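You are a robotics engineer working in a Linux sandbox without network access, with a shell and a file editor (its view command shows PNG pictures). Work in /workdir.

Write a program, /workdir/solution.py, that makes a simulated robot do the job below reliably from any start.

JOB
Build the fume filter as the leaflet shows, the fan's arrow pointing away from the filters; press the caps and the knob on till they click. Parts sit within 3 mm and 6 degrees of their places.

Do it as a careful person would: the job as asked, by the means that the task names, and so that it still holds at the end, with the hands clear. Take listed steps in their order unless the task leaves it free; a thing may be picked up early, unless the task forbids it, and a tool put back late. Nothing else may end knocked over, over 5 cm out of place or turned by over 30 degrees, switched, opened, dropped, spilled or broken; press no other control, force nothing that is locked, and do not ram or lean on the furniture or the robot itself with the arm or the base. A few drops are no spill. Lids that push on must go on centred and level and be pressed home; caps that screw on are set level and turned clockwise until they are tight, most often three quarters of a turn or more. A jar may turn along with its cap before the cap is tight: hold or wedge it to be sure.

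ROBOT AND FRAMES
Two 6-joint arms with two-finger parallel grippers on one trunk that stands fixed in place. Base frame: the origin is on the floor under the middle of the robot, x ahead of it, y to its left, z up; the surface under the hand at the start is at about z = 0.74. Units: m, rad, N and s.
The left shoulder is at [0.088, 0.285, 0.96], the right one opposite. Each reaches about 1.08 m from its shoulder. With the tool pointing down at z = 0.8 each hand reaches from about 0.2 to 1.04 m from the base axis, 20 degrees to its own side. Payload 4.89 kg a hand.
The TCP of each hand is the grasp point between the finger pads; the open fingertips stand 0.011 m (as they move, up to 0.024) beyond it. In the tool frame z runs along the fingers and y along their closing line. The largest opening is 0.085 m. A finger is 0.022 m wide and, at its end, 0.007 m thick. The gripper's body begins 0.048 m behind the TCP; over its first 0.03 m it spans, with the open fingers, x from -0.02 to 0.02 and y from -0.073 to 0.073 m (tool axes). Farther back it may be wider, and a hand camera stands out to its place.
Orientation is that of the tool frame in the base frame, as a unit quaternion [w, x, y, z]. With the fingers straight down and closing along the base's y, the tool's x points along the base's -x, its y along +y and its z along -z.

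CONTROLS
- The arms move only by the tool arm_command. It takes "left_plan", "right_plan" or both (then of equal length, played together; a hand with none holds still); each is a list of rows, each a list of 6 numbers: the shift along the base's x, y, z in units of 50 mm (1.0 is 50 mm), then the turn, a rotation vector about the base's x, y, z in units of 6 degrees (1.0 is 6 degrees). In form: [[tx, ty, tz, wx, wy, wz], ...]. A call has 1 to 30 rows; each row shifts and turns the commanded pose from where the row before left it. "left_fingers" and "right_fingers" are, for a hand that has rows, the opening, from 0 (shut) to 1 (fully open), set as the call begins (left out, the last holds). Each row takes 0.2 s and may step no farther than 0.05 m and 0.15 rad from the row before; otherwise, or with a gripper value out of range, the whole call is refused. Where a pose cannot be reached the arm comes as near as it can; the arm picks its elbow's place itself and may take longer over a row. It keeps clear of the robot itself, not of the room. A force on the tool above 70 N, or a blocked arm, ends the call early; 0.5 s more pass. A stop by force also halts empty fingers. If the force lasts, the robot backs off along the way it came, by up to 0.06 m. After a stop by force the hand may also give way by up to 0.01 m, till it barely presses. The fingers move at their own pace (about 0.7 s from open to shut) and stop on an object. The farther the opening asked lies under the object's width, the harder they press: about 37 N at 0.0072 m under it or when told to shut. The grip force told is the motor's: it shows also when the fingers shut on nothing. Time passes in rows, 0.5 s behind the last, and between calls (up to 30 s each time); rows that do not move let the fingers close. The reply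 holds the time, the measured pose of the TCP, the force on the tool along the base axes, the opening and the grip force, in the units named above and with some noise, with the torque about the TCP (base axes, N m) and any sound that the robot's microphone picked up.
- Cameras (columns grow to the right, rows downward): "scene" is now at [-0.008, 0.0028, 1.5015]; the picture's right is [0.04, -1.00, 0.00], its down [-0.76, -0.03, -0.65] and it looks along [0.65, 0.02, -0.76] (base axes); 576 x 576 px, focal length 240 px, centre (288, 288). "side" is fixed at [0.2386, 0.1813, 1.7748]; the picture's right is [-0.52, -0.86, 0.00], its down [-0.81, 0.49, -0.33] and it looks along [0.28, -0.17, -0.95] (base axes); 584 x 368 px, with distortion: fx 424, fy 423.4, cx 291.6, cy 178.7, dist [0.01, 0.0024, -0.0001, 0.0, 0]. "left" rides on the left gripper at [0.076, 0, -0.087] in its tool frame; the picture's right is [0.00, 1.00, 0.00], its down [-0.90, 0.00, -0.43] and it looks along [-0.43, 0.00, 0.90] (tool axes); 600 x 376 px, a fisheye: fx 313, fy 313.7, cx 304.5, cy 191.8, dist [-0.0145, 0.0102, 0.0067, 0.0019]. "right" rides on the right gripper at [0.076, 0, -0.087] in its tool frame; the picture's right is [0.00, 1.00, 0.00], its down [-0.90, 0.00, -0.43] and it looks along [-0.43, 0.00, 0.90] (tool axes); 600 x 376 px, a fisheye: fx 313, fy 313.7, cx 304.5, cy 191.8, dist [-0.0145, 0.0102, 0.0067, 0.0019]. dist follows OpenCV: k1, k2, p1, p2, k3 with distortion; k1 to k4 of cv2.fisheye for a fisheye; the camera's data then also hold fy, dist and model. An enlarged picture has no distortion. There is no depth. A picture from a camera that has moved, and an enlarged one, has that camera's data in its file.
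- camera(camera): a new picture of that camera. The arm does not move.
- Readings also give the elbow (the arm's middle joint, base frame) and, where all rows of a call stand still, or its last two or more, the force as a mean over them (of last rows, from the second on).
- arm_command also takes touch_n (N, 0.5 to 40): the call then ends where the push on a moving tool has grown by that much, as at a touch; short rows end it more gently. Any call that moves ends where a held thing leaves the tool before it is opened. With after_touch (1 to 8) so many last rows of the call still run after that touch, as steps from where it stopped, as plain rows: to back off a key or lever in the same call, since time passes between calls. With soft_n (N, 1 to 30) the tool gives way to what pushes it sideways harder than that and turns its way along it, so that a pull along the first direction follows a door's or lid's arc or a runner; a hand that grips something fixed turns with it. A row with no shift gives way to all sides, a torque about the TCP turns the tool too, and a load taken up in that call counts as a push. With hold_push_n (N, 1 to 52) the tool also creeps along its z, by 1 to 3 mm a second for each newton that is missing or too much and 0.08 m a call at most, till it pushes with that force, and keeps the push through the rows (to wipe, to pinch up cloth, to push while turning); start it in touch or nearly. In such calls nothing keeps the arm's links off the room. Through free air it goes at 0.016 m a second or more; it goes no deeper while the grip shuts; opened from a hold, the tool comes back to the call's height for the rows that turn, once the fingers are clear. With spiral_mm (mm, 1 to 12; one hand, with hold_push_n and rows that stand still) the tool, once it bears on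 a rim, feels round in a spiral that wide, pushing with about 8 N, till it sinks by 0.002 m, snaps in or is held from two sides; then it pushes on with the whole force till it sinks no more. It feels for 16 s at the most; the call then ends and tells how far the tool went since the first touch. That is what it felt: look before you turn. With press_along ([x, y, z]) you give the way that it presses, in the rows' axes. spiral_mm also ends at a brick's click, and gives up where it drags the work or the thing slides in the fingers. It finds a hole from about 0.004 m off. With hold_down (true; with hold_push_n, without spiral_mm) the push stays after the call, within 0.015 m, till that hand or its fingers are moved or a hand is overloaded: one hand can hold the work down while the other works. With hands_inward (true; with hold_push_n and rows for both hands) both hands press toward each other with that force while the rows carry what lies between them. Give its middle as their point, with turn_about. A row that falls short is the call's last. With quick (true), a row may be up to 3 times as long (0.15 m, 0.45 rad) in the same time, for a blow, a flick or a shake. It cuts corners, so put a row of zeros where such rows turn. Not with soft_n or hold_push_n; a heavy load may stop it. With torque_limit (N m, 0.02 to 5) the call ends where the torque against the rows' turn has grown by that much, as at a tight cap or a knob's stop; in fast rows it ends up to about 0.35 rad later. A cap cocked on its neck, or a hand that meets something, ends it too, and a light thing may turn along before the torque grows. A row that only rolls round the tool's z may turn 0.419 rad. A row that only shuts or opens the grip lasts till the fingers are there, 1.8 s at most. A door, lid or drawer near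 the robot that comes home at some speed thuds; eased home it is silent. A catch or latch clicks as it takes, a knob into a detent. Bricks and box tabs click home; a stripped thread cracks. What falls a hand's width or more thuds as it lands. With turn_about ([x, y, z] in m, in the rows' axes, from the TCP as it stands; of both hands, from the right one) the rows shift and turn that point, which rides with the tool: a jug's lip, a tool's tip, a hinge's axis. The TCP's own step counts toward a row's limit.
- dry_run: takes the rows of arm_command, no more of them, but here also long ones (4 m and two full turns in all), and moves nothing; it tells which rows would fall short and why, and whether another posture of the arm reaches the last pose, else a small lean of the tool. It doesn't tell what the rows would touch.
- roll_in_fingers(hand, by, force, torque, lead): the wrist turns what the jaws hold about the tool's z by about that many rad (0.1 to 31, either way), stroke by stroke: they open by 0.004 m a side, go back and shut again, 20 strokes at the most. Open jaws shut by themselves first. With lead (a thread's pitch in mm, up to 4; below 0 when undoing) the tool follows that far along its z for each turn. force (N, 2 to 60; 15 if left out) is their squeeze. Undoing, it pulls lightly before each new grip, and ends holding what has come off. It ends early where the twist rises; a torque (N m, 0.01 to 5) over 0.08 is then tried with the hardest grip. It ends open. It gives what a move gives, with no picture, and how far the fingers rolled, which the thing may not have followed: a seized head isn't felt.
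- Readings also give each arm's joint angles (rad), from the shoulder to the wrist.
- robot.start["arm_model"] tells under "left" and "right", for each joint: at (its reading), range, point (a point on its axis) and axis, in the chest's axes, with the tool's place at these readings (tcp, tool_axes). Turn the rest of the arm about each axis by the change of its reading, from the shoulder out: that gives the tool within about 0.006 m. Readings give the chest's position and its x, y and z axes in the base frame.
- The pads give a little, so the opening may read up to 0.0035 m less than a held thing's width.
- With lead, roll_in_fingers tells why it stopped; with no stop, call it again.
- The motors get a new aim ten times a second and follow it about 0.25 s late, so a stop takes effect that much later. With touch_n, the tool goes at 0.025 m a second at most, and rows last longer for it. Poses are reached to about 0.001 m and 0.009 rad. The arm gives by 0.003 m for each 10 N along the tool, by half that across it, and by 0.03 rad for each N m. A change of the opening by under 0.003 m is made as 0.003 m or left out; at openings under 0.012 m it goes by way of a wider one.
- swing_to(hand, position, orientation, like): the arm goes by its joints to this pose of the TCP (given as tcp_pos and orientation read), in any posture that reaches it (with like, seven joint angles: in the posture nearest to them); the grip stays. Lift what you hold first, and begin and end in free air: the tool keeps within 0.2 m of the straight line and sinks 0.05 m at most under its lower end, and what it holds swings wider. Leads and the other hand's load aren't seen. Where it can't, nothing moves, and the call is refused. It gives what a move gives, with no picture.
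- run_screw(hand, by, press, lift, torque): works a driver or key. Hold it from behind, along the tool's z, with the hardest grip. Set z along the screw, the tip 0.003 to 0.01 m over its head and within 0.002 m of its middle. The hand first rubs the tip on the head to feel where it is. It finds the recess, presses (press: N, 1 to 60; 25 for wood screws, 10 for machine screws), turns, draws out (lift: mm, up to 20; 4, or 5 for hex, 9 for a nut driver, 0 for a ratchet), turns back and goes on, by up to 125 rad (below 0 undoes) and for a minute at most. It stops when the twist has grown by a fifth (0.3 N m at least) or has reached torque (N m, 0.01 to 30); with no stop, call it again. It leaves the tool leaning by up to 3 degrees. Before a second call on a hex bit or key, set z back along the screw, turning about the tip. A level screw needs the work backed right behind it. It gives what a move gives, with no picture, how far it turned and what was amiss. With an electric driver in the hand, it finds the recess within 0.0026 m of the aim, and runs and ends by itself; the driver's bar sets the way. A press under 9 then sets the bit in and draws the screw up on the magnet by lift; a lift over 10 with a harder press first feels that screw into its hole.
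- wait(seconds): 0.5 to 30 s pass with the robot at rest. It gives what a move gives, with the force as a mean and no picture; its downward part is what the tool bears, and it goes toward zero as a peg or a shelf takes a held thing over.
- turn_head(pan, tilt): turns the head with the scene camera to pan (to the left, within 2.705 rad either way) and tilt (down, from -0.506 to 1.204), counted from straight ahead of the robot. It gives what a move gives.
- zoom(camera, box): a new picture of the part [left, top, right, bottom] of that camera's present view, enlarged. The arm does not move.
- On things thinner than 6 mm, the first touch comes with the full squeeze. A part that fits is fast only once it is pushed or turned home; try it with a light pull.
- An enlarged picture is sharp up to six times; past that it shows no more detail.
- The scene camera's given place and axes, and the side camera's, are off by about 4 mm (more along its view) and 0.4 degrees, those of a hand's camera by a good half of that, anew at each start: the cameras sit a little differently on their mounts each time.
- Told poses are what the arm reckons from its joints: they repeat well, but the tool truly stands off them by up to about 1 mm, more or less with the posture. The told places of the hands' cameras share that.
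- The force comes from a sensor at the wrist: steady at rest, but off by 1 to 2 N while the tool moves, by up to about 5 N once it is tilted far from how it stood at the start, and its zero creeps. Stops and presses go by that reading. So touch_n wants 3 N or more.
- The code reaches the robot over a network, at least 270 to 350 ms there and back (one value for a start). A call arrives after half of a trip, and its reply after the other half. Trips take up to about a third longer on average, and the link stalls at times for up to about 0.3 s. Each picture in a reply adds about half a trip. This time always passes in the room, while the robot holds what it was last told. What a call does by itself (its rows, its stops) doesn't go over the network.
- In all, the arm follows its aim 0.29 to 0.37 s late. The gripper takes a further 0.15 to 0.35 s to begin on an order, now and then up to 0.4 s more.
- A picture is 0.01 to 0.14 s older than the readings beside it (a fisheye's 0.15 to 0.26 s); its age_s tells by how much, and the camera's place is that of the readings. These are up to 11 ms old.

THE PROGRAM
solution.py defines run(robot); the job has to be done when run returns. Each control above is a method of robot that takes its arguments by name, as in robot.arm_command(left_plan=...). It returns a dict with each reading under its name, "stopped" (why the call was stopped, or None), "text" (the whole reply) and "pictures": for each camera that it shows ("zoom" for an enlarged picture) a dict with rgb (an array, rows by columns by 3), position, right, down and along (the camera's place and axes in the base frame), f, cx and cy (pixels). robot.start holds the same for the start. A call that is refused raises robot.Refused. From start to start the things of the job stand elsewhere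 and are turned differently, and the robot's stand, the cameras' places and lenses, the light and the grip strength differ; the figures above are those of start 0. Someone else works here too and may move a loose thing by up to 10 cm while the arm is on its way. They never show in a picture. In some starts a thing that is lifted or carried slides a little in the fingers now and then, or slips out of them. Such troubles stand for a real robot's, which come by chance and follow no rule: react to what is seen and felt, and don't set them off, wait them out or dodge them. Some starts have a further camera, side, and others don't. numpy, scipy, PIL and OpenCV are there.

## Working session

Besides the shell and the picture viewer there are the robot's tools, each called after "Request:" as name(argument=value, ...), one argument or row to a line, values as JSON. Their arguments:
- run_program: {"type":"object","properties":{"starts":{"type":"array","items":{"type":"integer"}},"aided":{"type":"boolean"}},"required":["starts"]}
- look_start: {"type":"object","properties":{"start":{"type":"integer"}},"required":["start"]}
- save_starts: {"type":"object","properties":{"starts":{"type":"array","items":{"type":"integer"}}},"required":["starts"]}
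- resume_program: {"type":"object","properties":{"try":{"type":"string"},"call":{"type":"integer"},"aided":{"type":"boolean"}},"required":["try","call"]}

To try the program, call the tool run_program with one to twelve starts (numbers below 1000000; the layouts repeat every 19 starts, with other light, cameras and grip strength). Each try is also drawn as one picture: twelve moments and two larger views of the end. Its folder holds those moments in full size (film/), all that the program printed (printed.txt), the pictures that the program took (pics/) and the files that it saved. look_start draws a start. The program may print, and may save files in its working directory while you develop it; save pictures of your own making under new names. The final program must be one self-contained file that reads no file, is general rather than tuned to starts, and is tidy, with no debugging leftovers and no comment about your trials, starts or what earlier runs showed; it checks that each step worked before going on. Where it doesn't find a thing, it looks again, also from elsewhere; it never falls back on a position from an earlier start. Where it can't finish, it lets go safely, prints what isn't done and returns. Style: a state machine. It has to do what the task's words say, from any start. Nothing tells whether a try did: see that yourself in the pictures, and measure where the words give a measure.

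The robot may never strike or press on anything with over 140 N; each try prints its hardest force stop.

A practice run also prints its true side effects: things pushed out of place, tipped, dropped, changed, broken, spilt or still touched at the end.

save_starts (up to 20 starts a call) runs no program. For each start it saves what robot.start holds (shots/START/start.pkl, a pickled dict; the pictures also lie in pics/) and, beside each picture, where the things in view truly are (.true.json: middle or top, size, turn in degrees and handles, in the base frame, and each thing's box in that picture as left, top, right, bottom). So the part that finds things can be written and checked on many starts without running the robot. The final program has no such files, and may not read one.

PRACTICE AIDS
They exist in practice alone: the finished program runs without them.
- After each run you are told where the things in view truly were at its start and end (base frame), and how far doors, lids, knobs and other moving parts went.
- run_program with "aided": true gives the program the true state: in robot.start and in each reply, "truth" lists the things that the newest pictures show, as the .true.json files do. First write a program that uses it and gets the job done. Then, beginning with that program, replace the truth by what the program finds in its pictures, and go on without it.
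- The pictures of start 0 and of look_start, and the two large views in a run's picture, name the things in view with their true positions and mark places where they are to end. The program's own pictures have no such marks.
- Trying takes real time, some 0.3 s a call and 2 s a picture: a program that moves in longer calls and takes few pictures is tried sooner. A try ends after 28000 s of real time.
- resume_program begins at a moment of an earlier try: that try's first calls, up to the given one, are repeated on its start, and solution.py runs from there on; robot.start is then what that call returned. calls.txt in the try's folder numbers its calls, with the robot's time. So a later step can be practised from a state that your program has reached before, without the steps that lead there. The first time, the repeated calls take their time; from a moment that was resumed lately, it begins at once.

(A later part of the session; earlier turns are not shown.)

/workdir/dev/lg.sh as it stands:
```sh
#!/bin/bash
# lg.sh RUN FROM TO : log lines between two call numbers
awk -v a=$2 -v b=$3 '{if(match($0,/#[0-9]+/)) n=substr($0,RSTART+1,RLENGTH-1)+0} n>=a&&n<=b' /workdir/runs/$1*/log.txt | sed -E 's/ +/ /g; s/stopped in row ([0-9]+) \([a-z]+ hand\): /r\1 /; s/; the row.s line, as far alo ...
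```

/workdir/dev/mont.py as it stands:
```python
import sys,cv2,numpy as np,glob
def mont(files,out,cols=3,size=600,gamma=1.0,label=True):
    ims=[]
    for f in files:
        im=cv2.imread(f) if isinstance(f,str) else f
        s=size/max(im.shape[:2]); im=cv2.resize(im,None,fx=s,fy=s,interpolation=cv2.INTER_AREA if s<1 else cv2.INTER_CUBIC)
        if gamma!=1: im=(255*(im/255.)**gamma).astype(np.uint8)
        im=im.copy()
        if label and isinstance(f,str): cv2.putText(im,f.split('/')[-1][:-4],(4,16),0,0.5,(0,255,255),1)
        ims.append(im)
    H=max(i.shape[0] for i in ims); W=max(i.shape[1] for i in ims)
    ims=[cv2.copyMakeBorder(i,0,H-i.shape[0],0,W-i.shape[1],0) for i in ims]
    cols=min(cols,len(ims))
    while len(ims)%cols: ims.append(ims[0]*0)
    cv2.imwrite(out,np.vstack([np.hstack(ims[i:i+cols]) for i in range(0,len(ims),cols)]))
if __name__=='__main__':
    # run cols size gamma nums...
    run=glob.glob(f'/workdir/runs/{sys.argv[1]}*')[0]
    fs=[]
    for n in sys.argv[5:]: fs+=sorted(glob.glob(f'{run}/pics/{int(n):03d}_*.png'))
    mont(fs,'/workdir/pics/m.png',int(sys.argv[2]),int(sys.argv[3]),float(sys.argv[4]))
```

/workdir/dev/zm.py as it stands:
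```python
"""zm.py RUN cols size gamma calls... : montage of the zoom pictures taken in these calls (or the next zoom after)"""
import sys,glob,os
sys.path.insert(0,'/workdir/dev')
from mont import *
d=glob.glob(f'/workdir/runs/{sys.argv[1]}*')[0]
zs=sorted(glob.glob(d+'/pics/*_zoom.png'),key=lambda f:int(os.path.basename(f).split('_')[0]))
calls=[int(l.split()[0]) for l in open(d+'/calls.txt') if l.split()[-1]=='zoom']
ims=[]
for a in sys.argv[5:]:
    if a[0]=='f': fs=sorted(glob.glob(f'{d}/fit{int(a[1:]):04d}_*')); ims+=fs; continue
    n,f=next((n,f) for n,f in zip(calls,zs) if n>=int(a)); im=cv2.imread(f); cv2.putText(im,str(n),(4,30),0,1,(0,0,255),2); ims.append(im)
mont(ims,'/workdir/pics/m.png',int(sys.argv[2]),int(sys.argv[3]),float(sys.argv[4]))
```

```bash
cd /workdir && python3 dev/zm.py 023_start206 3 400 0.8 653 f653 660; cp pics/m.png pics/m1.png; dev/lg.sh 023_start204 548 640 260 | grep -E "stock|INJECT|recover"; python3 dev/zm.py 023_start204 3 400 0.8 557 559 561 620 622 624; python3 -c "
import cv2,numpy as np
a,b=cv2.imread('pics/m1.png'),cv2.imread('pics/m.png'); print(a.shape,b.shape); cv2.imwrite('pics/m.png',np.vstack([a,b]))"
```

```text
 INJECT carry 9
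recover [16 cap] #552 1342s cpu 137 height 36.7 at [ 703. -138. 882. 0. 0. 149.]
 stock [ 703. -138. 882.] new: cap 0.84 [685, -70, 757, 7, -90, 7] gone: [] moved: []
 stock [685. -70. 757.] new: cap 0.58 [686, -68, 759, -59, -69, -65] gone: [] moved: []
 stock [686. -68. 759.] new: cap 0.50 [686, -68, 759, 6, 0, 0] gone: [] moved: []
 stock [686. -68. 759.] new: gone: [] moved: []
 stock [ 729. 237. 739.] new: gone: [] moved: [('knob', [0, 0, -1, 3, -2, 0])]
 stock [ 729. -383. 739.] new: gone: [] moved: []
 stock [699. -73. 739.] new: cap 0.70 [686, -68, 760, -112, -7, -133] gone: [] moved: [('knob', [0, 0, 1, -3, 2, 0])]
 stock [686. -68. 760.] new: cap 0.79 [685, -68, 757, 7, -90, 7] gone: [] moved: []
 stock [685. -68. 757.] new: cap 0.54 [686, -69, 759, 70, -58, 82] gone: [] moved: []
(800, 1200, 3) (800, 1200, 3)
```

View /workdir/pics/m.png

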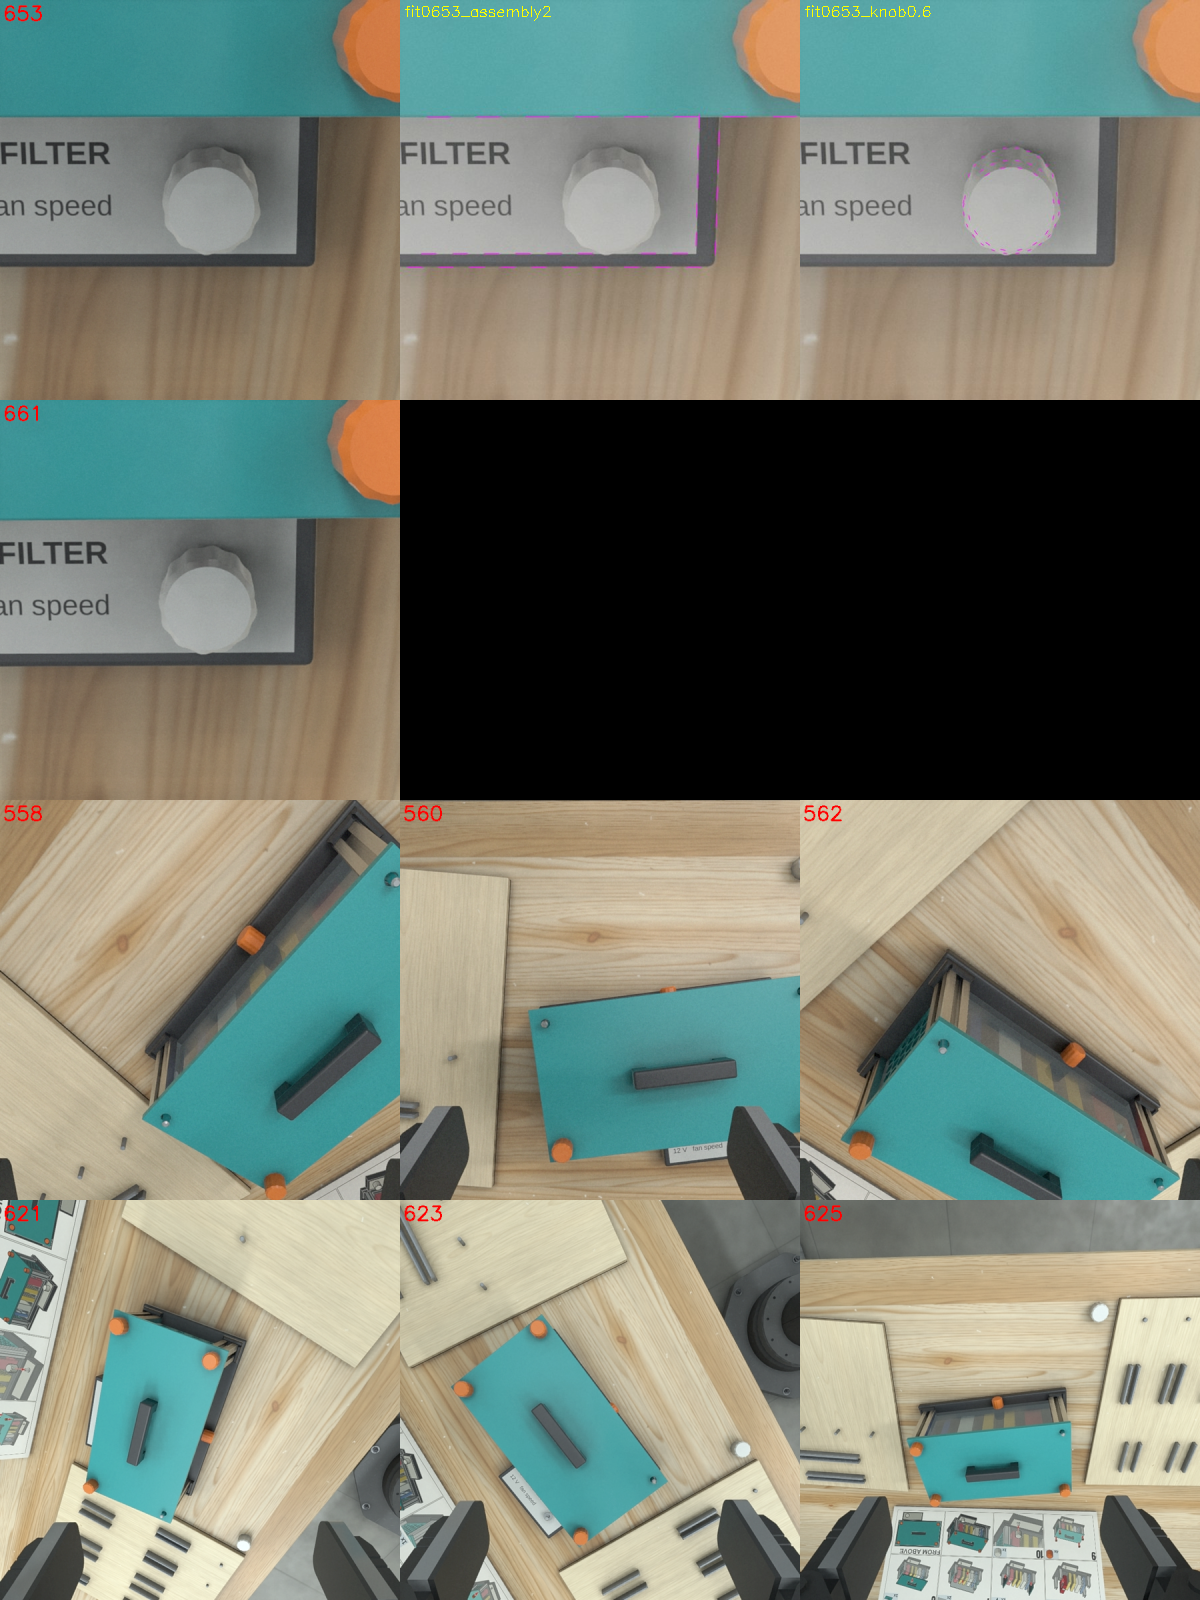

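```bash
cd /workdir && wc -l dev/src/* && ls runs | tail -30
```

```text
   146 dev/src/00_geometry.py
   191 dev/src/10_models.py
   228 dev/src/20_vision.py
   356 dev/src/25_search.py
   212 dev/src/30_arm.py
   305 dev/src/40_plan.py
   616 dev/src/50_task.py
   130 dev/src/90_debug.py
  2184 total
020_start185
020_start187
020_start188
020_start189
020_start190
021_start0
022_start191
022_start192
022_start193
022_start194
022_start195
022_start196
022_start197
022_start198
022_start199
022_start200
022_start201
022_start202
023_start203
023_start204
023_start205
023_start206
023_start207
023_start208
023_start209
023_start210
023_start211
023_start213
023_start214
023_start216
```

```bash
cd /workdir && cat dev/src/50_task.py
```

```text
# ---------------------------------------------------------------- the job

# How far (mm) a part sinks from its first contact to its seat.
SLOT = 8
ENTRY = {POST: ROD_TOP - PLATE, SCREEN: SLOT, PLEATED: SLOT, CARBON: SLOT, FAN: SLOT, GRILLE: POST_TOP - PLATE, WINDOW: POST_TOP - PLATE,
         LID: ROD_TOP - POST_TOP, CAP: ROD_TOP - LID_TOP, KNOB: SHAFT_TOP - COLLAR_TOP}
# Where a held part leaves its place in view (mm): away from the camera, to the side, and above its first contact.
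VANTAGE = {WINDOW: (0, 40, 20), LID: (0, 110, 25), CAP: (0, 0, 30), KNOB: (0, 0, 30)}
SEARCH_ORDER = (FAN, CARBON, SCREEN, LID, GRILLE, POST, PLEATED, WINDOW, CAP, KNOB)
SEATED, SQUARE = 2.5 * MM, np.radians(4)
MOST_VISITS = 30


class GiveUp(Exception):
    """The job can't be finished."""


class Job:
    """The state machine: each state is a method that does its part of the work and returns the next state."""

    def __init__(self, robot):
        self.robot = robot
        self.head, self.arms = Camera(), [Arm(robot, "left"), Arm(robot, "right")]
        self.arm, self.base, self.move, self.held, self.last_seen = self.arms[0], None, None, None, None
        self.leaflet, self.trays, self.loose, self.built, self.barred, self.shoves, self.phantoms = [], [], [], [], [], [], []
        self.steps, self.visits, self.clutter = list(STEPS), Counter(), np.zeros((0, 3))
        self.ready, self.doubt, self.sweeps, self.fumbles, self.misses = False, 6, 0, 0, 0

    def run(self):
        state = self.find_base
        while state:
            try:
                state = self.enter(state)
            except Slipped:
                state = self.recover
            except (GiveUp, self.robot.Refused) as reason:
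                print(f"Stopped: {reason}.")
                state = None if state == self.finish else self.finish
        print("Not done: " + ", ".join(shape.name for shape, _ in self.steps) if self.steps else "The fume filter is built.")

    def enter(self, state):
        self.visits[state] += 1
        if self.visits[state] > MOST_VISITS * (1 + (state == self.choose)):
            raise GiveUp(f"no headway with the {self.shape.name}")
        return state()

    # ---- what is known about the table

    @property
    def shape(self):
        return self.steps[0][0]

    @property
    def part(self):
        return self.move.part

    @property
    def seat(self):
        return self.base @ self.steps[0][1]

    def boxes(self, but=None):
        """Everything that stands on the table and the trays."""
        built = BASE.boxes + [b for shape, T in self.built for b in placed(T, shape.boxes)]
        return placed(self.base, built) + self.leaflet + [b for part in self.loose if part is not but for b in part.boxes]

    def screens(self, but=None):
        """Everything that can't be seen through."""
        loose = [b for part in self.loose if part is not but and part.shape is not WINDOW for b in part.boxes]
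        return placed(self.base, assembly([step for step in self.built if step is not but]).boxes) + self.leaflet + loose

    def strays(self):
        """The loose parts that lie on the base."""
        return [part for part in self.loose if distance(core(part.shape, part.pose), placed(self.base, OVER_BASE)) < 0]

    def plausible(self, shape, T, slack):
        """Whether a part can be there: not inside something else, not in the air, and not where a closer look has shown none."""
        solids = [(B, half) for B, half in self.boxes() + self.trays if half.min() > 2 * MM and half is not RIBS[1]]
        gap, ground = distance(core(shape, T), solids), RAIL_TOP if shape.folds else TABLE_Z + TRAY
        borne = gap < 12 * MM + slack or bottom(shape, T) < ground + 4 * MM + slack
        denied = [same(shape, T, K, 0.01, 0.14 if shape.folds else 0.2) for other, K in self.phantoms if other is shape and near(T, K, 0.012, np.pi)]
        return gap > -slack and borne and len(denied) < 3 and not any(denied)

    def areas(self):
        return [self.base[:3, 3] + d for d in ([-0.02, 0.31, 0], [-0.02, -0.31, 0], [-0.05, 0, 0])]

    def free_spot(self, part):
        """The roomiest place on the bare table between the base and the robot."""
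        spots = [np.r_[self.base[:2, 3] + [x, y], TABLE_Z] for x in (-0.19, -0.18, -0.17) for y in (0, -0.025, 0.025, -0.05, 0.05, -0.08, 0.08)]
        return max(spots, key=lambda spot: distance(spot[None] + 0.01 * Z, self.boxes(part) + self.trays, 0.07))

    def planner(self, part):
        wanted = part.shape is self.shape and all(stray is part for stray in self.strays())
        return Planner(part, self.seat if wanted else None, self.arms, self.boxes(part) + self.trays, self.clutter, self.barred)

    def easiest(self, parts):
        """The easiest move for one of these parts: straight to its place, else in stages; one that can't be taken is shoved."""
        planners = sorted(map(self.planner, parts), key=lambda planner: planner.direct.cost + 3 * (planner.part.merit < SURE))
        for planner in planners:
            if self.fumbles % 4 < 2 or planner.part.pose[2, 3] - bottom(planner.shape, planner.part.pose) > 0.035:
                move = planner.direct if planner.direct.cost < 4.5 else planner.staged(self.free_spot(planner.part))
                if np.isfinite(move.cost):
                    return move
        return min((planner.shoved(self.free_spot(planner.part), self.shoves) for planner in planners), key=lambda move: move.cost)

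    def bar(self, tool):
        self.barred.append(tool)
        self.fumbles += 1

    def target(self):
        """Where the held part belongs, turned as planned. A panel belongs between its two posts, wherever they stand."""
        at = self.steps[0][1]
        if self.shape in (GRILLE, WINDOW):
            posts = sorted((T for shape, T in self.built if shape is POST), key=lambda T: abs((T[:3, 3] - at[:3, 3]) @ at[:3, 0]))
            a, b = (mouth(T, at[:3, 3]) for T in posts[:2])
            line = level(a - b) * np.sign((a - b) @ at[:3, 1])
            at = pose(np.r_[(a + b)[:2] / 2, at[2, 3]], turn(swing(at[:3, 1], line)) @ at[:3, :3])
        return closest(self.shape, self.base @ at, self.move.goal)

    def height(self):
        """How far the held part is above its seat."""
        return (self.arm.pose @ self.held)[2, 3] - self.seat[2, 3]

    # ---- looking

    def use(self, arm):
        for other in self.arms:
            if other is not arm:
                other.park()
        self.arm = arm

    def views(self, centre, reach, variant=0):
        """Pictures of an area from three sides."""
        self.use(self.arms[int(centre[1] < self.base[1, 3])])
        target, pictures = np.r_[centre[:2], TABLE_Z + 0.04], []
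        for d in ([-0.16, -0.17 * self.arm.side, 0.4], [0, 0, 0.42], [-0.16, 0.17 * self.arm.side, 0.4]):
            d = turn(0.7 * variant * Z) @ d * (0.55 + 1.8 * reach)
            self.arm.travel(self.arm.facing(target, target + d), FULL_OPENING)
            pictures.append(self.arm.look(target + reach * np.array([X, -X, Y, -Y])))
        return pictures

    def recheck(self, shape, T, pictures, others):
        """Where a part is now that was at T; None if the pictures give a good view of that place and don't show it."""
        if views_of(shape, T, pictures, others) < 1.5:
            return T
        now, merit = sight(shape, T, pictures, (2, 2, 1, 3, 3, 3), others)
        return now if merit > SURE else T if merit > 0.7 * SEEN else None

    def take_stock(self, pictures, centre, reach):
        """Follows the parts that were pushed, forgets those that are gone, and looks around a point for the missing ones."""
        for part in list(self.loose):
            T = self.recheck(part.shape, part.pose, pictures, self.screens(part))
            if T is None:
                self.loose.remove(part)
            elif not near(T, part.pose, 2 * MM, 0.03):
                part.pose = rested(part.shape, T)
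        low, high = centre[:2] - reach, np.minimum(centre[:2] + reach, self.base[:2, 3] + [0.28, 1])
        floors = [(TABLE_Z + height, low, high) for height in (TRAY, 0)]
        low, high = np.maximum(low, self.base[:2, 3] - 0.14), np.minimum(high, self.base[:2, 3] + 0.14)
        if self.ready and (low < high).all():
            tops = {20} | {LID_TOP if self.shape in (CAP, KNOB) else POST_TOP - 1 for shape, _ in self.built if shape is not POST}
            floors += [(TABLE_Z + top * MM, low, high) for top in tops]
        self.find_missing(Survey(pictures, floors, self.plausible))

    def find_missing(self, survey):
        for shape in SEARCH_ORDER:
            known = sum(part.shape is shape for part in self.loose)
            missing = sum(step[0] is shape for step in self.steps) - known
            if missing > 0:
                self.loose += survey.find(shape, missing, self.screens(), self.ready, self.ready and shape is self.shape and not known)

    def undo_knocked(self, pictures):
        """Takes the steps up again whose filters or fan no longer stand in their slots."""
        for step in [step for step in reversed(self.built) if ENTRY[step[0]] == SLOT]:
            shape, seat = step[0], self.base @ step[1]
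            T = self.recheck(shape, seat, pictures, self.screens(step))
            if T is None or not near(T, seat, SEATED + MM, SQUARE * 1.25):
                self.built = [other for other in self.built if other is not step]
                self.steps.insert(0, min(STEPS, key=lambda nominal: np.linalg.norm(nominal[1][:3, 3] - step[1][:3, 3])))

    def measure_base(self, pictures, spread, others=()):
        """Tells whether the base is about where it was. A fainter match will do once the head has seen it there twice."""
        T, support = fit(assembly(self.built), self.base, pictures, (spread, spread, 0.7, 0.05, 0.05, spread / 2.5), others)
        found = support > (0.45 if self.visits[self.find_base] < 2 else 0.36)
        if found:
            self.base = pose(T[:3, 3], turn(heading(T[:3, 0]) * Z))
        return found

    def side_view(self):
        """A picture of the window's place from the other hand, whose camera is put right by the base in it."""
        other, middle = self.arms[self.arm is self.arms[0]], self.seat[:3, 3] + 0.05 * Z
        ways = [np.array([-np.cos(a), other.side * np.sin(a), 0]) for a in np.radians([50, 35, 65, 90])]
        way = max(ways, key=lambda way: min(abs(way @ self.seat[:3, 0]), 0.6))
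        view = other.facing(middle, middle + 0.33 * way + 0.21 * Z)
        if not near(other.pose, view, 0.02, 0.1):
            other.travel(view, FULL_OPENING)
        picture = other.look(corners(placed(self.base, [box(-115, 115, -65, 65, 0, 200)])))
        picture.blockers += placed(self.arm.pose, gripper_boxes(self.arm.opening))
        T, support = fit(assembly(self.built), self.base, [picture], (2, 2, 2, 0.05, 0.05, 0.2))
        if support > 0.45:
            picture.told = self.base @ inverse(T) @ picture.told
        return picture

    def look_at_load(self):
        return self.arm.look(apply(self.arm.pose, corners(self.arm.load)), 0.012)

    def measure_held(self, pictures, may_have_slid=True):
        """Corrects the held part's pose in the hand, by much only where the pictures or a miss show that it slid."""
        shape, start, axes, others = self.part.shape, self.arm.pose @ self.held, self.arm.pose[:3, :3], self.screens()
        T, support = fit(shape, start, pictures, (0.6, 0.35, 0.5, 0.35, 0.4, 0.2), others, axes)
        for drop in (0, 7 * MM, 14 * MM) if may_have_slid else ():
            slid, better = fit(shape, shifted(start, -drop * Z), pictures, (4, 0.35, 4, 0.35, 4, 0.3), others, axes)
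            if better > max(support + (0.01 if self.misses % 2 else 0.06), 0.45):
                T, support = slid, better
        self.held = inverse(self.arm.pose) @ T
        self.arm.load = placed(self.held, shape.boxes)

    def look_past(self, spread, close):
        """Measures the held part and the base in the same view. A window, seen edge on, needs the other hand's view too."""
        arm, shape = self.arm, self.shape
        opening = corners([(shifted(self.seat, (ENTRY[shape] * MM - shape.half[2]) * Z), shape.half * [1, 1, 0])])
        pictures = [self.look_at_load(), arm.look(opening, 0.06)]
        found = self.measure_base(pictures, spread, placed(arm.pose, arm.load))
        if shape is not WINDOW:
            self.measure_held(pictures[:1])
        elif close and found:
            self.measure_held([pictures[0], self.side_view()])
        return found

    def vantage(self, height):
        """The tool's pose for looking past the held part at its place."""
        back, aside, _ = VANTAGE.get(self.shape, (20, 0, 0))
        tool = self.target() @ inverse(self.held)
        across = tool[:3, 1] * np.sign(tool[:3, 1] @ (self.arm.shoulder - tool[:3, 3]))
        return shifted(tool, height * Z + (aside * level(across) - back * level(tool[:3, 0])) * MM)

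    # ---- states

    def find_base(self):
        """Looks from the head for the base, with whatever stands on it, and for the leaflet behind it."""
        for arm in self.arms:
            if arm.load:
                arm.travel(arm.aloft(pose(self.areas()[arm.side < 0], arm.pose[:3, :3])))
            else:
                arm.park()
        found = False
        for pan, tilt in ((0, 0.8), (0.25, 0.8), (-0.25, 0.8), (0, 1.0)):
            self.robot.turn_head(pan=pan, tilt=tilt)
            data = self.robot.zoom(camera="scene", box=[168, 158, 408, 398])["pictures"]["zoom"]
            pictures = [Picture(data, self.head, [])]
            starts = [K @ inverse(at) for shape, at in [(BASE, np.eye(4))] + self.built if shape in (BASE, LID)
                      for _, T in likely_places(shape, np.eye(3), TABLE_Z + bottom(shape, at), pictures, (0.4, -0.4), (1.1, 0.4), count=4)
                      for K in alike(shape, T)]
            fits = [fit(assembly(self.built), T, pictures, (5, 5, 0.1, 0.1, 0.1, 3)) for T in starts]
            T, support = max(fits, key=lambda fitted: fitted[1], default=(None, 0))
            if support > 0.5:
                self.base = self.base if self.ready and near(T, self.base, 0.012, 0.04) else T
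                self.doubt, found = 12, True
                if not self.ready:
                    balance(self.head, pictures, T)
                    self.leaflet = find_leaflet(Picture(data, self.head, []), T[:2, 3])
                if self.ready or self.leaflet:
                    break
        if not found:
            raise GiveUp("the base can't be seen")
        return self.carry if self.arm.load else self.choose if self.ready else self.get_ready

    def get_ready(self):
        """Calibrates each hand's camera on the base and surveys the table."""
        survey = []
        for arm in self.arms:
            arm.middle, arm.keep_out = self.base[1, 3], self.leaflet
        for arm, area in zip(self.arms, self.areas()):
            self.use(arm)
< truncated lines 274-333 >
...16, 0, None
        else:
            centre = self.areas()[(self.sweeps + (self.shape in (POST, WINDOW, LID))) % 3]
            reach, variant = 0.25, (1, -1, 0)[self.sweeps // 3 % 3]
            self.sweeps += 1
            if self.sweeps % 3 == 0:
                self.phantoms = []
        pictures = self.views(centre, reach, variant)
        if np.linalg.norm(centre[:2] - self.base[:2, 3]) < 0.15:
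            if not self.measure_base(pictures, 5):
                self.last_seen = centre
                return self.find_base
            self.undo_knocked(pictures)
            T, merit = sight(self.shape, self.seat, pictures, (0.6, 0.6, 0.3, 0.4, 0.4, 1), self.screens())
            if self.shape.folds and merit > 0.75 and near(T, self.seat, SEATED, SQUARE) and not self.strays():
                return self.tick_off(T)
        self.take_stock(pictures, centre, 1.2 * reach)
        return self.choose

    def inspect(self):
        """Looks at the part and what stands around it from just above, and plans anew. The hands change only once."""
        arm, part = self.arm, self.part
        tool = self.move.start @ self.move.grasp.tool
        arm.travel(arm.aloft(shifted(tool, max(CARRY_Z - tool[2, 3] + 0.03, 0.06) / tool[2, 2] * tool[:3, 2])), FULL_OPENING)
        pictures, spread = [arm.look(corners(part.boxes), 0.03)], (4, 4, 1, 1.5, 1.5, 4) if part.merit > SURE else (4, 4, 2, 3, 3, 4)
        T, part.merit = sight(part.shape, part.pose, pictures, spread, self.screens(part))
        if not part.shape.folds:
            reverse, merit = sight(part.shape, part.pose @ pose(R=turn(np.pi * X)), pictures, spread, self.screens(part))
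            T, part.merit = (reverse, merit) if merit > part.merit + 0.15 else (T, part.merit)
        if part.merit < SEEN + 0.05:
            return self.doubt_part()
        part.pose = rested(part.shape, T)
        self.clutter = np.vstack([self.clutter, find_clutter(pictures[0], part.pose, self.trays, self.boxes())])
        move = self.easiest([part])
        if move.arm is not arm and part.inspector not in (None, arm):
            move = self.move
            move.start = closest(part.shape, part.pose, move.start)
        self.move, part.inspector = move, arm
        return self.approach if move.arm is arm and np.isfinite(move.cost) else self.choose

    def approach(self):
        """Lowers the fingers to the part by feel."""
        arm, grasp = self.arm, self.move.grasp
        tool = self.move.start @ grasp.tool
        above, up = arm.hover(tool), upward(tool)
        arrived = arm.travel(above, grasp.opening)
        if arrived:
            arm.settle(above, np.zeros(3), 0.005, 0.6 * MM, 0.012)
            if arm.shift((tool[2, 3] - arm.pose[2, 3]) / up[2] * up, 0.004, touch_n=5):
                arm.shift(1.5 * MM * up)
        if not arrived or arm.pose[2, 3] - tool[2, 3] > max(0.4 * grasp.depth, 2.5 * MM):
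            self.bar(tool)
            arm.shift(0.04 * up)
            return self.choose
        return self.grip if grasp.width else self.shove

    def shove(self):
        """Slides the part along under the shut fingertips or in front of them."""
        arm, way = self.arm, (self.move.goal - self.move.start)[:3, 3]
        self.shoves.append(self.move)
        self.fumbles = 0
        if self.move.grasp.depth:
            arm.play([STILL] * 4 + [np.r_[way / 12, 0, 0, 0]] * 12, hold_push_n=5, press_along=[0, 0, -1], touch_n=10)
        else:
            arm.shift(way + distance(apply(arm.pose, np.vstack(gripper_skin(0))), self.part.boxes) * level(way), 0.004, touch_n=6)
            arm.shift(-4 * MM * level(way))
        arm.shift(0.04 * Z, 0.01)
        self.loose.remove(self.part)
        self.last_seen = self.move.goal[:3, 3]
        return self.search

    def grip(self):
        """Closes the fingers, checks the width of what they hold and lifts it, by feel where it might be fast on the base."""
        arm, move, shape, up = self.arm, self.move, self.part.shape, upward(self.arm.pose)
        guard = {"touch_n": 5} if self.part in self.strays() else {}
        arm.fingers(0)
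        self.loose.remove(self.part)
        self.last_seen, self.misses = move.start[:3, 3], 0
        self.held = squeezed(inverse(arm.pose) @ move.start)
        fast = False
        if -4 * MM < arm.opening - move.grasp.width < 2.5 * MM:
            arm.load, arm.width = placed(self.held, shape.boxes), arm.opening
            fast = arm.shift(0.04 * up, 0.005 if guard else 0.01, **guard)
            if not fast:
                return self.carry if move.final else self.hand_over if move.onward else self.set_down
            arm.move(move.start @ inverse(self.held))
        arm.load = []
        self.bar(arm.pose)
        arm.fingers(max(move.grasp.opening, arm.opening + 6 * MM))
        arm.shift(0.04 * up)
        return self.tick_off(move.start) if fast and near(move.start, self.seat, SEATED, np.pi) else self.search

    def hand_over(self):
        """Holds the part out in the air, where the other hand takes it with the grasp that it needs on the base."""
        giver, taker, grasp = self.arm, self.move.onward.arm, self.move.onward.grasp
        if not giver.travel(self.move.goal @ inverse(self.held)):
            return self.put_back
        T = giver.pose @ self.held
        back = T @ grasp.tool @ pose(-0.07 * Z)
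        taker.move(back @ pose(-0.08 * Z), back, opening=FULL_OPENING)
        pictures = [self.look_at_load(), taker.look(corners(placed(T, self.shape.boxes)), 0.02)]
        for picture, arm in zip(pictures, (taker, giver)):
            picture.blockers += placed(arm.pose, gripper_boxes(arm.opening))
        seen, support = fit(self.shape, T, pictures, (4, 4, 4, 4, 4, 4))
        T = seen if support > 0.4 else T
        back = T @ grasp.tool @ pose(-0.05 * Z)
        taker.move(back, opening=grasp.opening + 0.008)
        taker.settle(back, np.zeros(3), 0, 0.4 * MM, 0.012)
        if not taker.shift(difference(T @ grasp.tool, taker.pose)[:3], 0.004, touch_n=5):
            taker.fingers(0)
        taken = -4 * MM < taker.opening - grasp.width < 2.5 * MM
        leaving = giver if taken else taker
        if taken:
            self.arm, self.move, self.held = taker, self.move.onward, squeezed(inverse(taker.pose) @ T)
            giver.load, taker.load, taker.width = [], placed(self.held, self.shape.boxes), taker.opening
            standing = alike(self.shape, pose(self.free_spot(None) + self.shape.half[2] * Z))
            self.move.start = min(standing, key=lambda T: np.linalg.norm(difference(T @ grasp.tool, taker.rest)[3:]))
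        leaving.fingers(leaving.opening + 0.014)
        leaving.shift(-0.08 * leaving.pose[:3, 2], 0.02)
        leaving.park()
        return self.carry if taken else self.put_back

    def set_down(self):
        """Stands the part on the table, to be taken with another grasp or by the other hand."""
        arm, move = self.arm, self.move
        self.barred.append(move.start @ move.grasp.tool)
        arm.travel(arm.aloft(move.goal @ inverse(self.held)))
        self.measure_held([self.look_at_load()], self.part.shape is not WINDOW)
        above = shifted(move.goal, 0.028 * Z) @ inverse(self.held)
        arm.travel(above)
        arm.settle(above, self.held[:3, 3], 0.005, 0.5 * MM, 0.012)
        arm.shift(-0.036 * Z, 0.002, touch_n=4)
        self.part.pose = landed(self.part.shape, arm.pose @ self.held)
        self.loose.append(self.part)
        arm.load = []
        arm.fingers(move.grasp.opening)
        arm.shift(0.04 * Z, 0.02)
        self.last_seen = self.seat[:3, 3] if self.misses else self.part.pose[:3, 3]
        return self.search if self.misses else self.choose

    def put_back(self):
        """Gives up this try: the part goes to the free spot if it can stand there, else to where it was taken from."""
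        move, shape, spot = self.move, self.part.shape, self.free_spot(None)
        rests = resting_poses(shape, spot)
        costs, which = hold_costs(shape, [let_go(shape, T) for T in rests], [move.grasp], self.arms, Relief(pose(spot), self.boxes() + self.trays))
        j = self.arms.index(self.arm)
        move.goal = rests[which[j, 0]] if np.isfinite(costs[j, 0]) else move.start
        return self.set_down

    def carry(self):
        """Brings the part high over its place and makes sure that the base is still there."""
        self.arm.travel(self.arm.aloft(self.vantage(0)))
        if not self.look_past(self.doubt, close=False):
            return self.find_base
        self.doubt = 6
        return self.align

    def align(self):
        """Measures once more from close by and sets the part exactly over its place."""
        arm, entry = self.arm, ENTRY[self.shape] * MM
        view = self.vantage(entry + VANTAGE.get(self.shape, (0, 0, 20))[2] * MM)
        arm.move(shifted(view, max(arm.pose[2, 3] - view[2, 3], 0) * Z), view, view)
        if not self.look_past(1.5, close=True):
            return self.carry
        aside = turn(2.4 * self.misses * Z) @ X * 0.7 * MM * (self.misses > 1)
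        goal = shifted(self.target(), (entry + 0.012) * Z + aside) @ inverse(self.held)
        arm.move(shifted(goal, (view[2, 3] - goal[2, 3]) * Z), goal, goal)
        foot = apply(self.held, -self.shape.half[2] * upper_axis(arm.pose @ self.held))
        arm.settle(goal, foot, 0.085 if ENTRY[self.shape] == SLOT else 0.008)
        return self.insert if near(arm.pose, goal, 4 * MM, 0.04) else self.put_back

    def insert(self):
        """Lowers the part into its place by feel; a cap or the knob is then pressed till it clicks."""
        arm, entry, end = self.arm, ENTRY[self.shape] * MM, -2.5 * MM
        if self.shape is WINDOW:
            tips = apply(arm.pose, gripper_skin(self.move.grasp.width)[0])[:, 2].min()
            end = self.height() - (tips - self.seat[2, 3] - WINDOW.half[2]) + 0.5 * MM
        stages = [(entry - 4 * MM, 1.5 * MM), (max(end + 4 * MM, 12 * MM), 5 * MM)] * (entry > 0.02) + [(end, 1.5 * MM)]
        arm.clicked = False
        for height, step in stages:
            if arm.shift((height - self.height()) * Z, step, touch_n=6):
                break
        if self.shape in (CAP, KNOB):
            arm.play([STILL] * 10, hold_push_n=35, press_along=[0, 0, -1])
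        highest = max(end, 0) + (10 * MM if arm.clicked or entry > 0.02 else SEATED)
        if self.height() > highest and entry < 0.02:
            self.measure_held([self.look_at_load()])
        if self.height() < highest:
            return self.release
        self.misses += 1
        arm.shift((entry + 0.015 - self.height()) * Z, 0.01)
        return self.carry if self.misses < 5 else self.put_back

    def release(self):
        self.arm.load = []
        self.arm.fingers(self.move.grasp.release)
        self.arm.shift(0.03 * Z, 0.01)
        return self.check

    def check(self):
        """Looks whether the part sits in its place, stands too high or isn't there. What has clicked is never taken off again."""
        arm, shape, seat = self.arm, self.shape, self.target()
        arm.travel(arm.aloft(shifted(seat @ self.move.grasp.tool, (0.05 + WINDOW_DROP * (shape is WINDOW)) * Z)))
        arm.fingers(FULL_OPENING)
        pictures = [arm.look(corners(placed(seat, shape.boxes)), 0.03)]
        found = self.measure_base(pictures, 2, placed(seat, shape.boxes))
        seat, pictures = self.target(), pictures + [self.side_view() for _ in range(shape is WINDOW)]
        T, support = fit(shape, seat, pictures, (0.6, 0.6, 0.3, 0.4, 0.4, 3 if shape is POST else 0.6), self.screens())
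        for rise in np.arange(0.005, min(ENTRY[shape] * MM + 0.003, 0.04), 0.01):
            high, better = fit(shape, shifted(seat, rise * Z), pictures, (1, 1, 4, 1, 1, 3), self.screens())
            if better > support + 0.06:
                T, support = high, better
        seen = found and support > (0.45 if not shape.folds else 0.55 if shape is POST else 0.7)
        self.part.pose = T
        if arm.clicked and not shape.folds:
            high = seen and T[2, 3] > seat[2, 3] + SEATED
            return self.press if high and not self.visits[self.press] else self.tick_off(seat)
        if not seen:
            self.last_seen = seat[:3, 3]
            return self.search
        if near(T, seat, SEATED, SQUARE) and (shape.folds or self.visits[self.press]):
            return self.tick_off(T)
        if self.visits[self.press] < 2:
            return self.press
        self.loose.append(self.part)
        return self.choose

    def press(self):
        """Pushes a part that stands too high down with the shut fingers."""
        arm, shape = self.arm, self.shape
        top = self.part.pose[:3, 3] + shape.half[2] * Z
        tool = pose(top, (self.target() @ self.move.grasp.tool)[:3, :3])
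        tool = shifted(tool, (0.012 - apply(tool, gripper_skin(0)[0])[:, 2].min() + top[2]) * Z - fingertip(0) * tool[:3, 2] * [1, 1, 0])
        arm.travel(tool, 0)
        arm.shift((self.seat[2, 3] + shape.half[2] - top[2] - 0.014) * Z, 0.002, touch_n=8)
        arm.play([STILL] * 10, hold_push_n=12 if shape.folds else 45, press_along=[0, 0, -1])
        arm.shift(0.03 * Z, 0.01)
        return self.check

    def recover(self):
        """The part has slipped out, into its place or elsewhere. The fingers may have shut on a rod instead, so they open first."""
        fallen = self.arm.pose @ self.held
        self.last_seen, self.arm.clicked = fallen[:3, 3], False
        self.arm.fingers(self.move.grasp.release)
        self.arm.shift(0.03 * Z, 0.01)
        return self.check if self.move.final and np.linalg.norm(difference(fallen, self.seat)[:2]) < 5 * MM else self.search

    def finish(self):
        """Puts down what is still held and takes the hands away."""
        if self.arm.load:
            self.put_back()()
        for arm in self.arms:
            arm.park()


def same(shape, A, B, shift, angle):
    return any(near(T, B, shift, angle) for T in alike(shape, A))


def closest(shape, A, B):
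    """Of the poses in which a shape looks as at A, the one that is turned most like B."""
    return min(alike(shape, A), key=lambda T: np.linalg.norm(difference(T, B)[3:]))


def squeezed(held):
    """A part's pose in the tool frame once the pads have centred it and turned it flat against them."""
    across = max(AXES, key=lambda axis: held[1, :3] @ axis)
    return pose(held[:3, 3] * [1, 0, 1], turn(swing(held[:3, :3] @ across, Y)) @ held[:3, :3])


def landed(shape, T):
    """Where a part comes to rest that is let go just above the table or a tray."""
    height = bottom(shape, T) - TABLE_Z
    return rested(shape, shifted(T, (TRAY * (height > TRAY - 1.5 * MM) - height) * Z))


def mouth(post, toward):
    """The upper end of the post's slot that faces a point."""
    faces = [apply(post, POST.half * (axis + upper_axis(post))) for axis in (X, -X, Y, -Y)]
    return min(faces, key=lambda face: np.linalg.norm(face - toward))


def run(robot):
    Job(robot).run()
```

```bash
cd /workdir && sed -n 268,338p dev/src/50_task.py
```

```text
        """Calibrates each hand's camera on the base and surveys the table."""
        survey = []
        for arm in self.arms:
            arm.middle, arm.keep_out = self.base[1, 3], self.leaflet
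        for arm, area in zip(self.arms, self.areas()):
            self.use(arm)
            over, pictures = np.r_[self.base[:2, 3], TABLE_Z + 0.24], []
            back = level(arm.shoulder - over)
            while arm.posture(pose(over, DOWN))[0] < 0.03:
                over = over + 0.01 * back
            aside = 0.1 * np.cross(Z, back)
            for yaw, d in ((-1.7, 0), (0, aside + 0.04 * back), (0, -aside + 0.04 * back), (0, 0), (1.7, 0)):
                arm.travel(pose(over + d, turn((heading(-back) + yaw) * Z) @ DOWN), FULL_OPENING)
                pictures.append(arm.look(apply(self.base, corners([box(-120, 120, -114, 70, 0, 30)]))))
            self.base, good = calibrate(arm, pictures, self.base, (20, 20, 0.01, 0.01, 0.01, 5))
            if good < 4:
                return self.find_base
            balance(arm, pictures, self.base)
            survey += self.views(area, 0.25)
        survey += self.views(self.free_spot(None), 0.16)
        self.trays = [b for area in self.areas()[:2] for b in find_tray(survey, area, self.screens())]
        self.take_stock(survey, self.base[:3, 3], np.array([0.3, 0.62]))
        order = [shape for shape, _ in STEPS]
        self.steps.sort(key=lambda step: (order.index(step[0]), -(self.base @ step[1])[0, 3] * (step[0] is not CARBON)))
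        self.ready, self.doubt = True, 6
        return self.choose

    def choose(self):
        """Picks the part, the hand and the grasp for the next step."""
        if not self.steps:
            return self.finish
        parts = [part for part in self.loose if part.shape is self.shape]
        for part in parts:
            if self.shape.folds and same(self.shape, part.pose, self.seat, SEATED, SQUARE):
                self.loose.remove(part)
                return self.tick_off(part.pose)
        parts = self.strays() or parts
        if not parts:
            return self.search
        self.move = self.easiest(parts)
        if np.isinf(self.move.cost):
            return self.doubt_part()
        self.use(self.move.arm)
        return self.inspect

    def tick_off(self, T):
        """Notes the step as done. A post's rod places it better than a picture does, so only its turn is taken as seen."""
        at = inverse(self.base) @ T
        if self.shape is POST:
            at = self.steps[0][1] @ pose(R=turn(heading(at[:3, 0]) * Z))
        self.built.append((self.shape, at))
        self.steps.pop(0)
        self.visits, self.sweeps, self.fumbles, self.last_seen = Counter(), 0, 0, None
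        self.barred, self.shoves, self.phantoms, self.clutter = [], [], [], self.clutter[:0]
        return self.choose

    def doubt_part(self):
        self.loose.remove(self.part)
        self.phantoms.append((self.part.shape, self.part.pose))
        self.last_seen = self.part.pose[:3, 3]
        return self.search

    def search(self):
        """Looks for the next part: first where it was last, then all over the table, each time from other sides."""
        if self.last_seen is not None:
            centre, reach, variant, self.last_seen = self.last_seen, 0.16, 0, None
        else:
            centre = self.areas()[(self.sweeps + (self.shape in (POST, WINDOW, LID))) % 3]
            reach, variant = 0.25, (1, -1, 0)[self.sweeps // 3 % 3]
            self.sweeps += 1
            if self.sweeps % 3 == 0:
```

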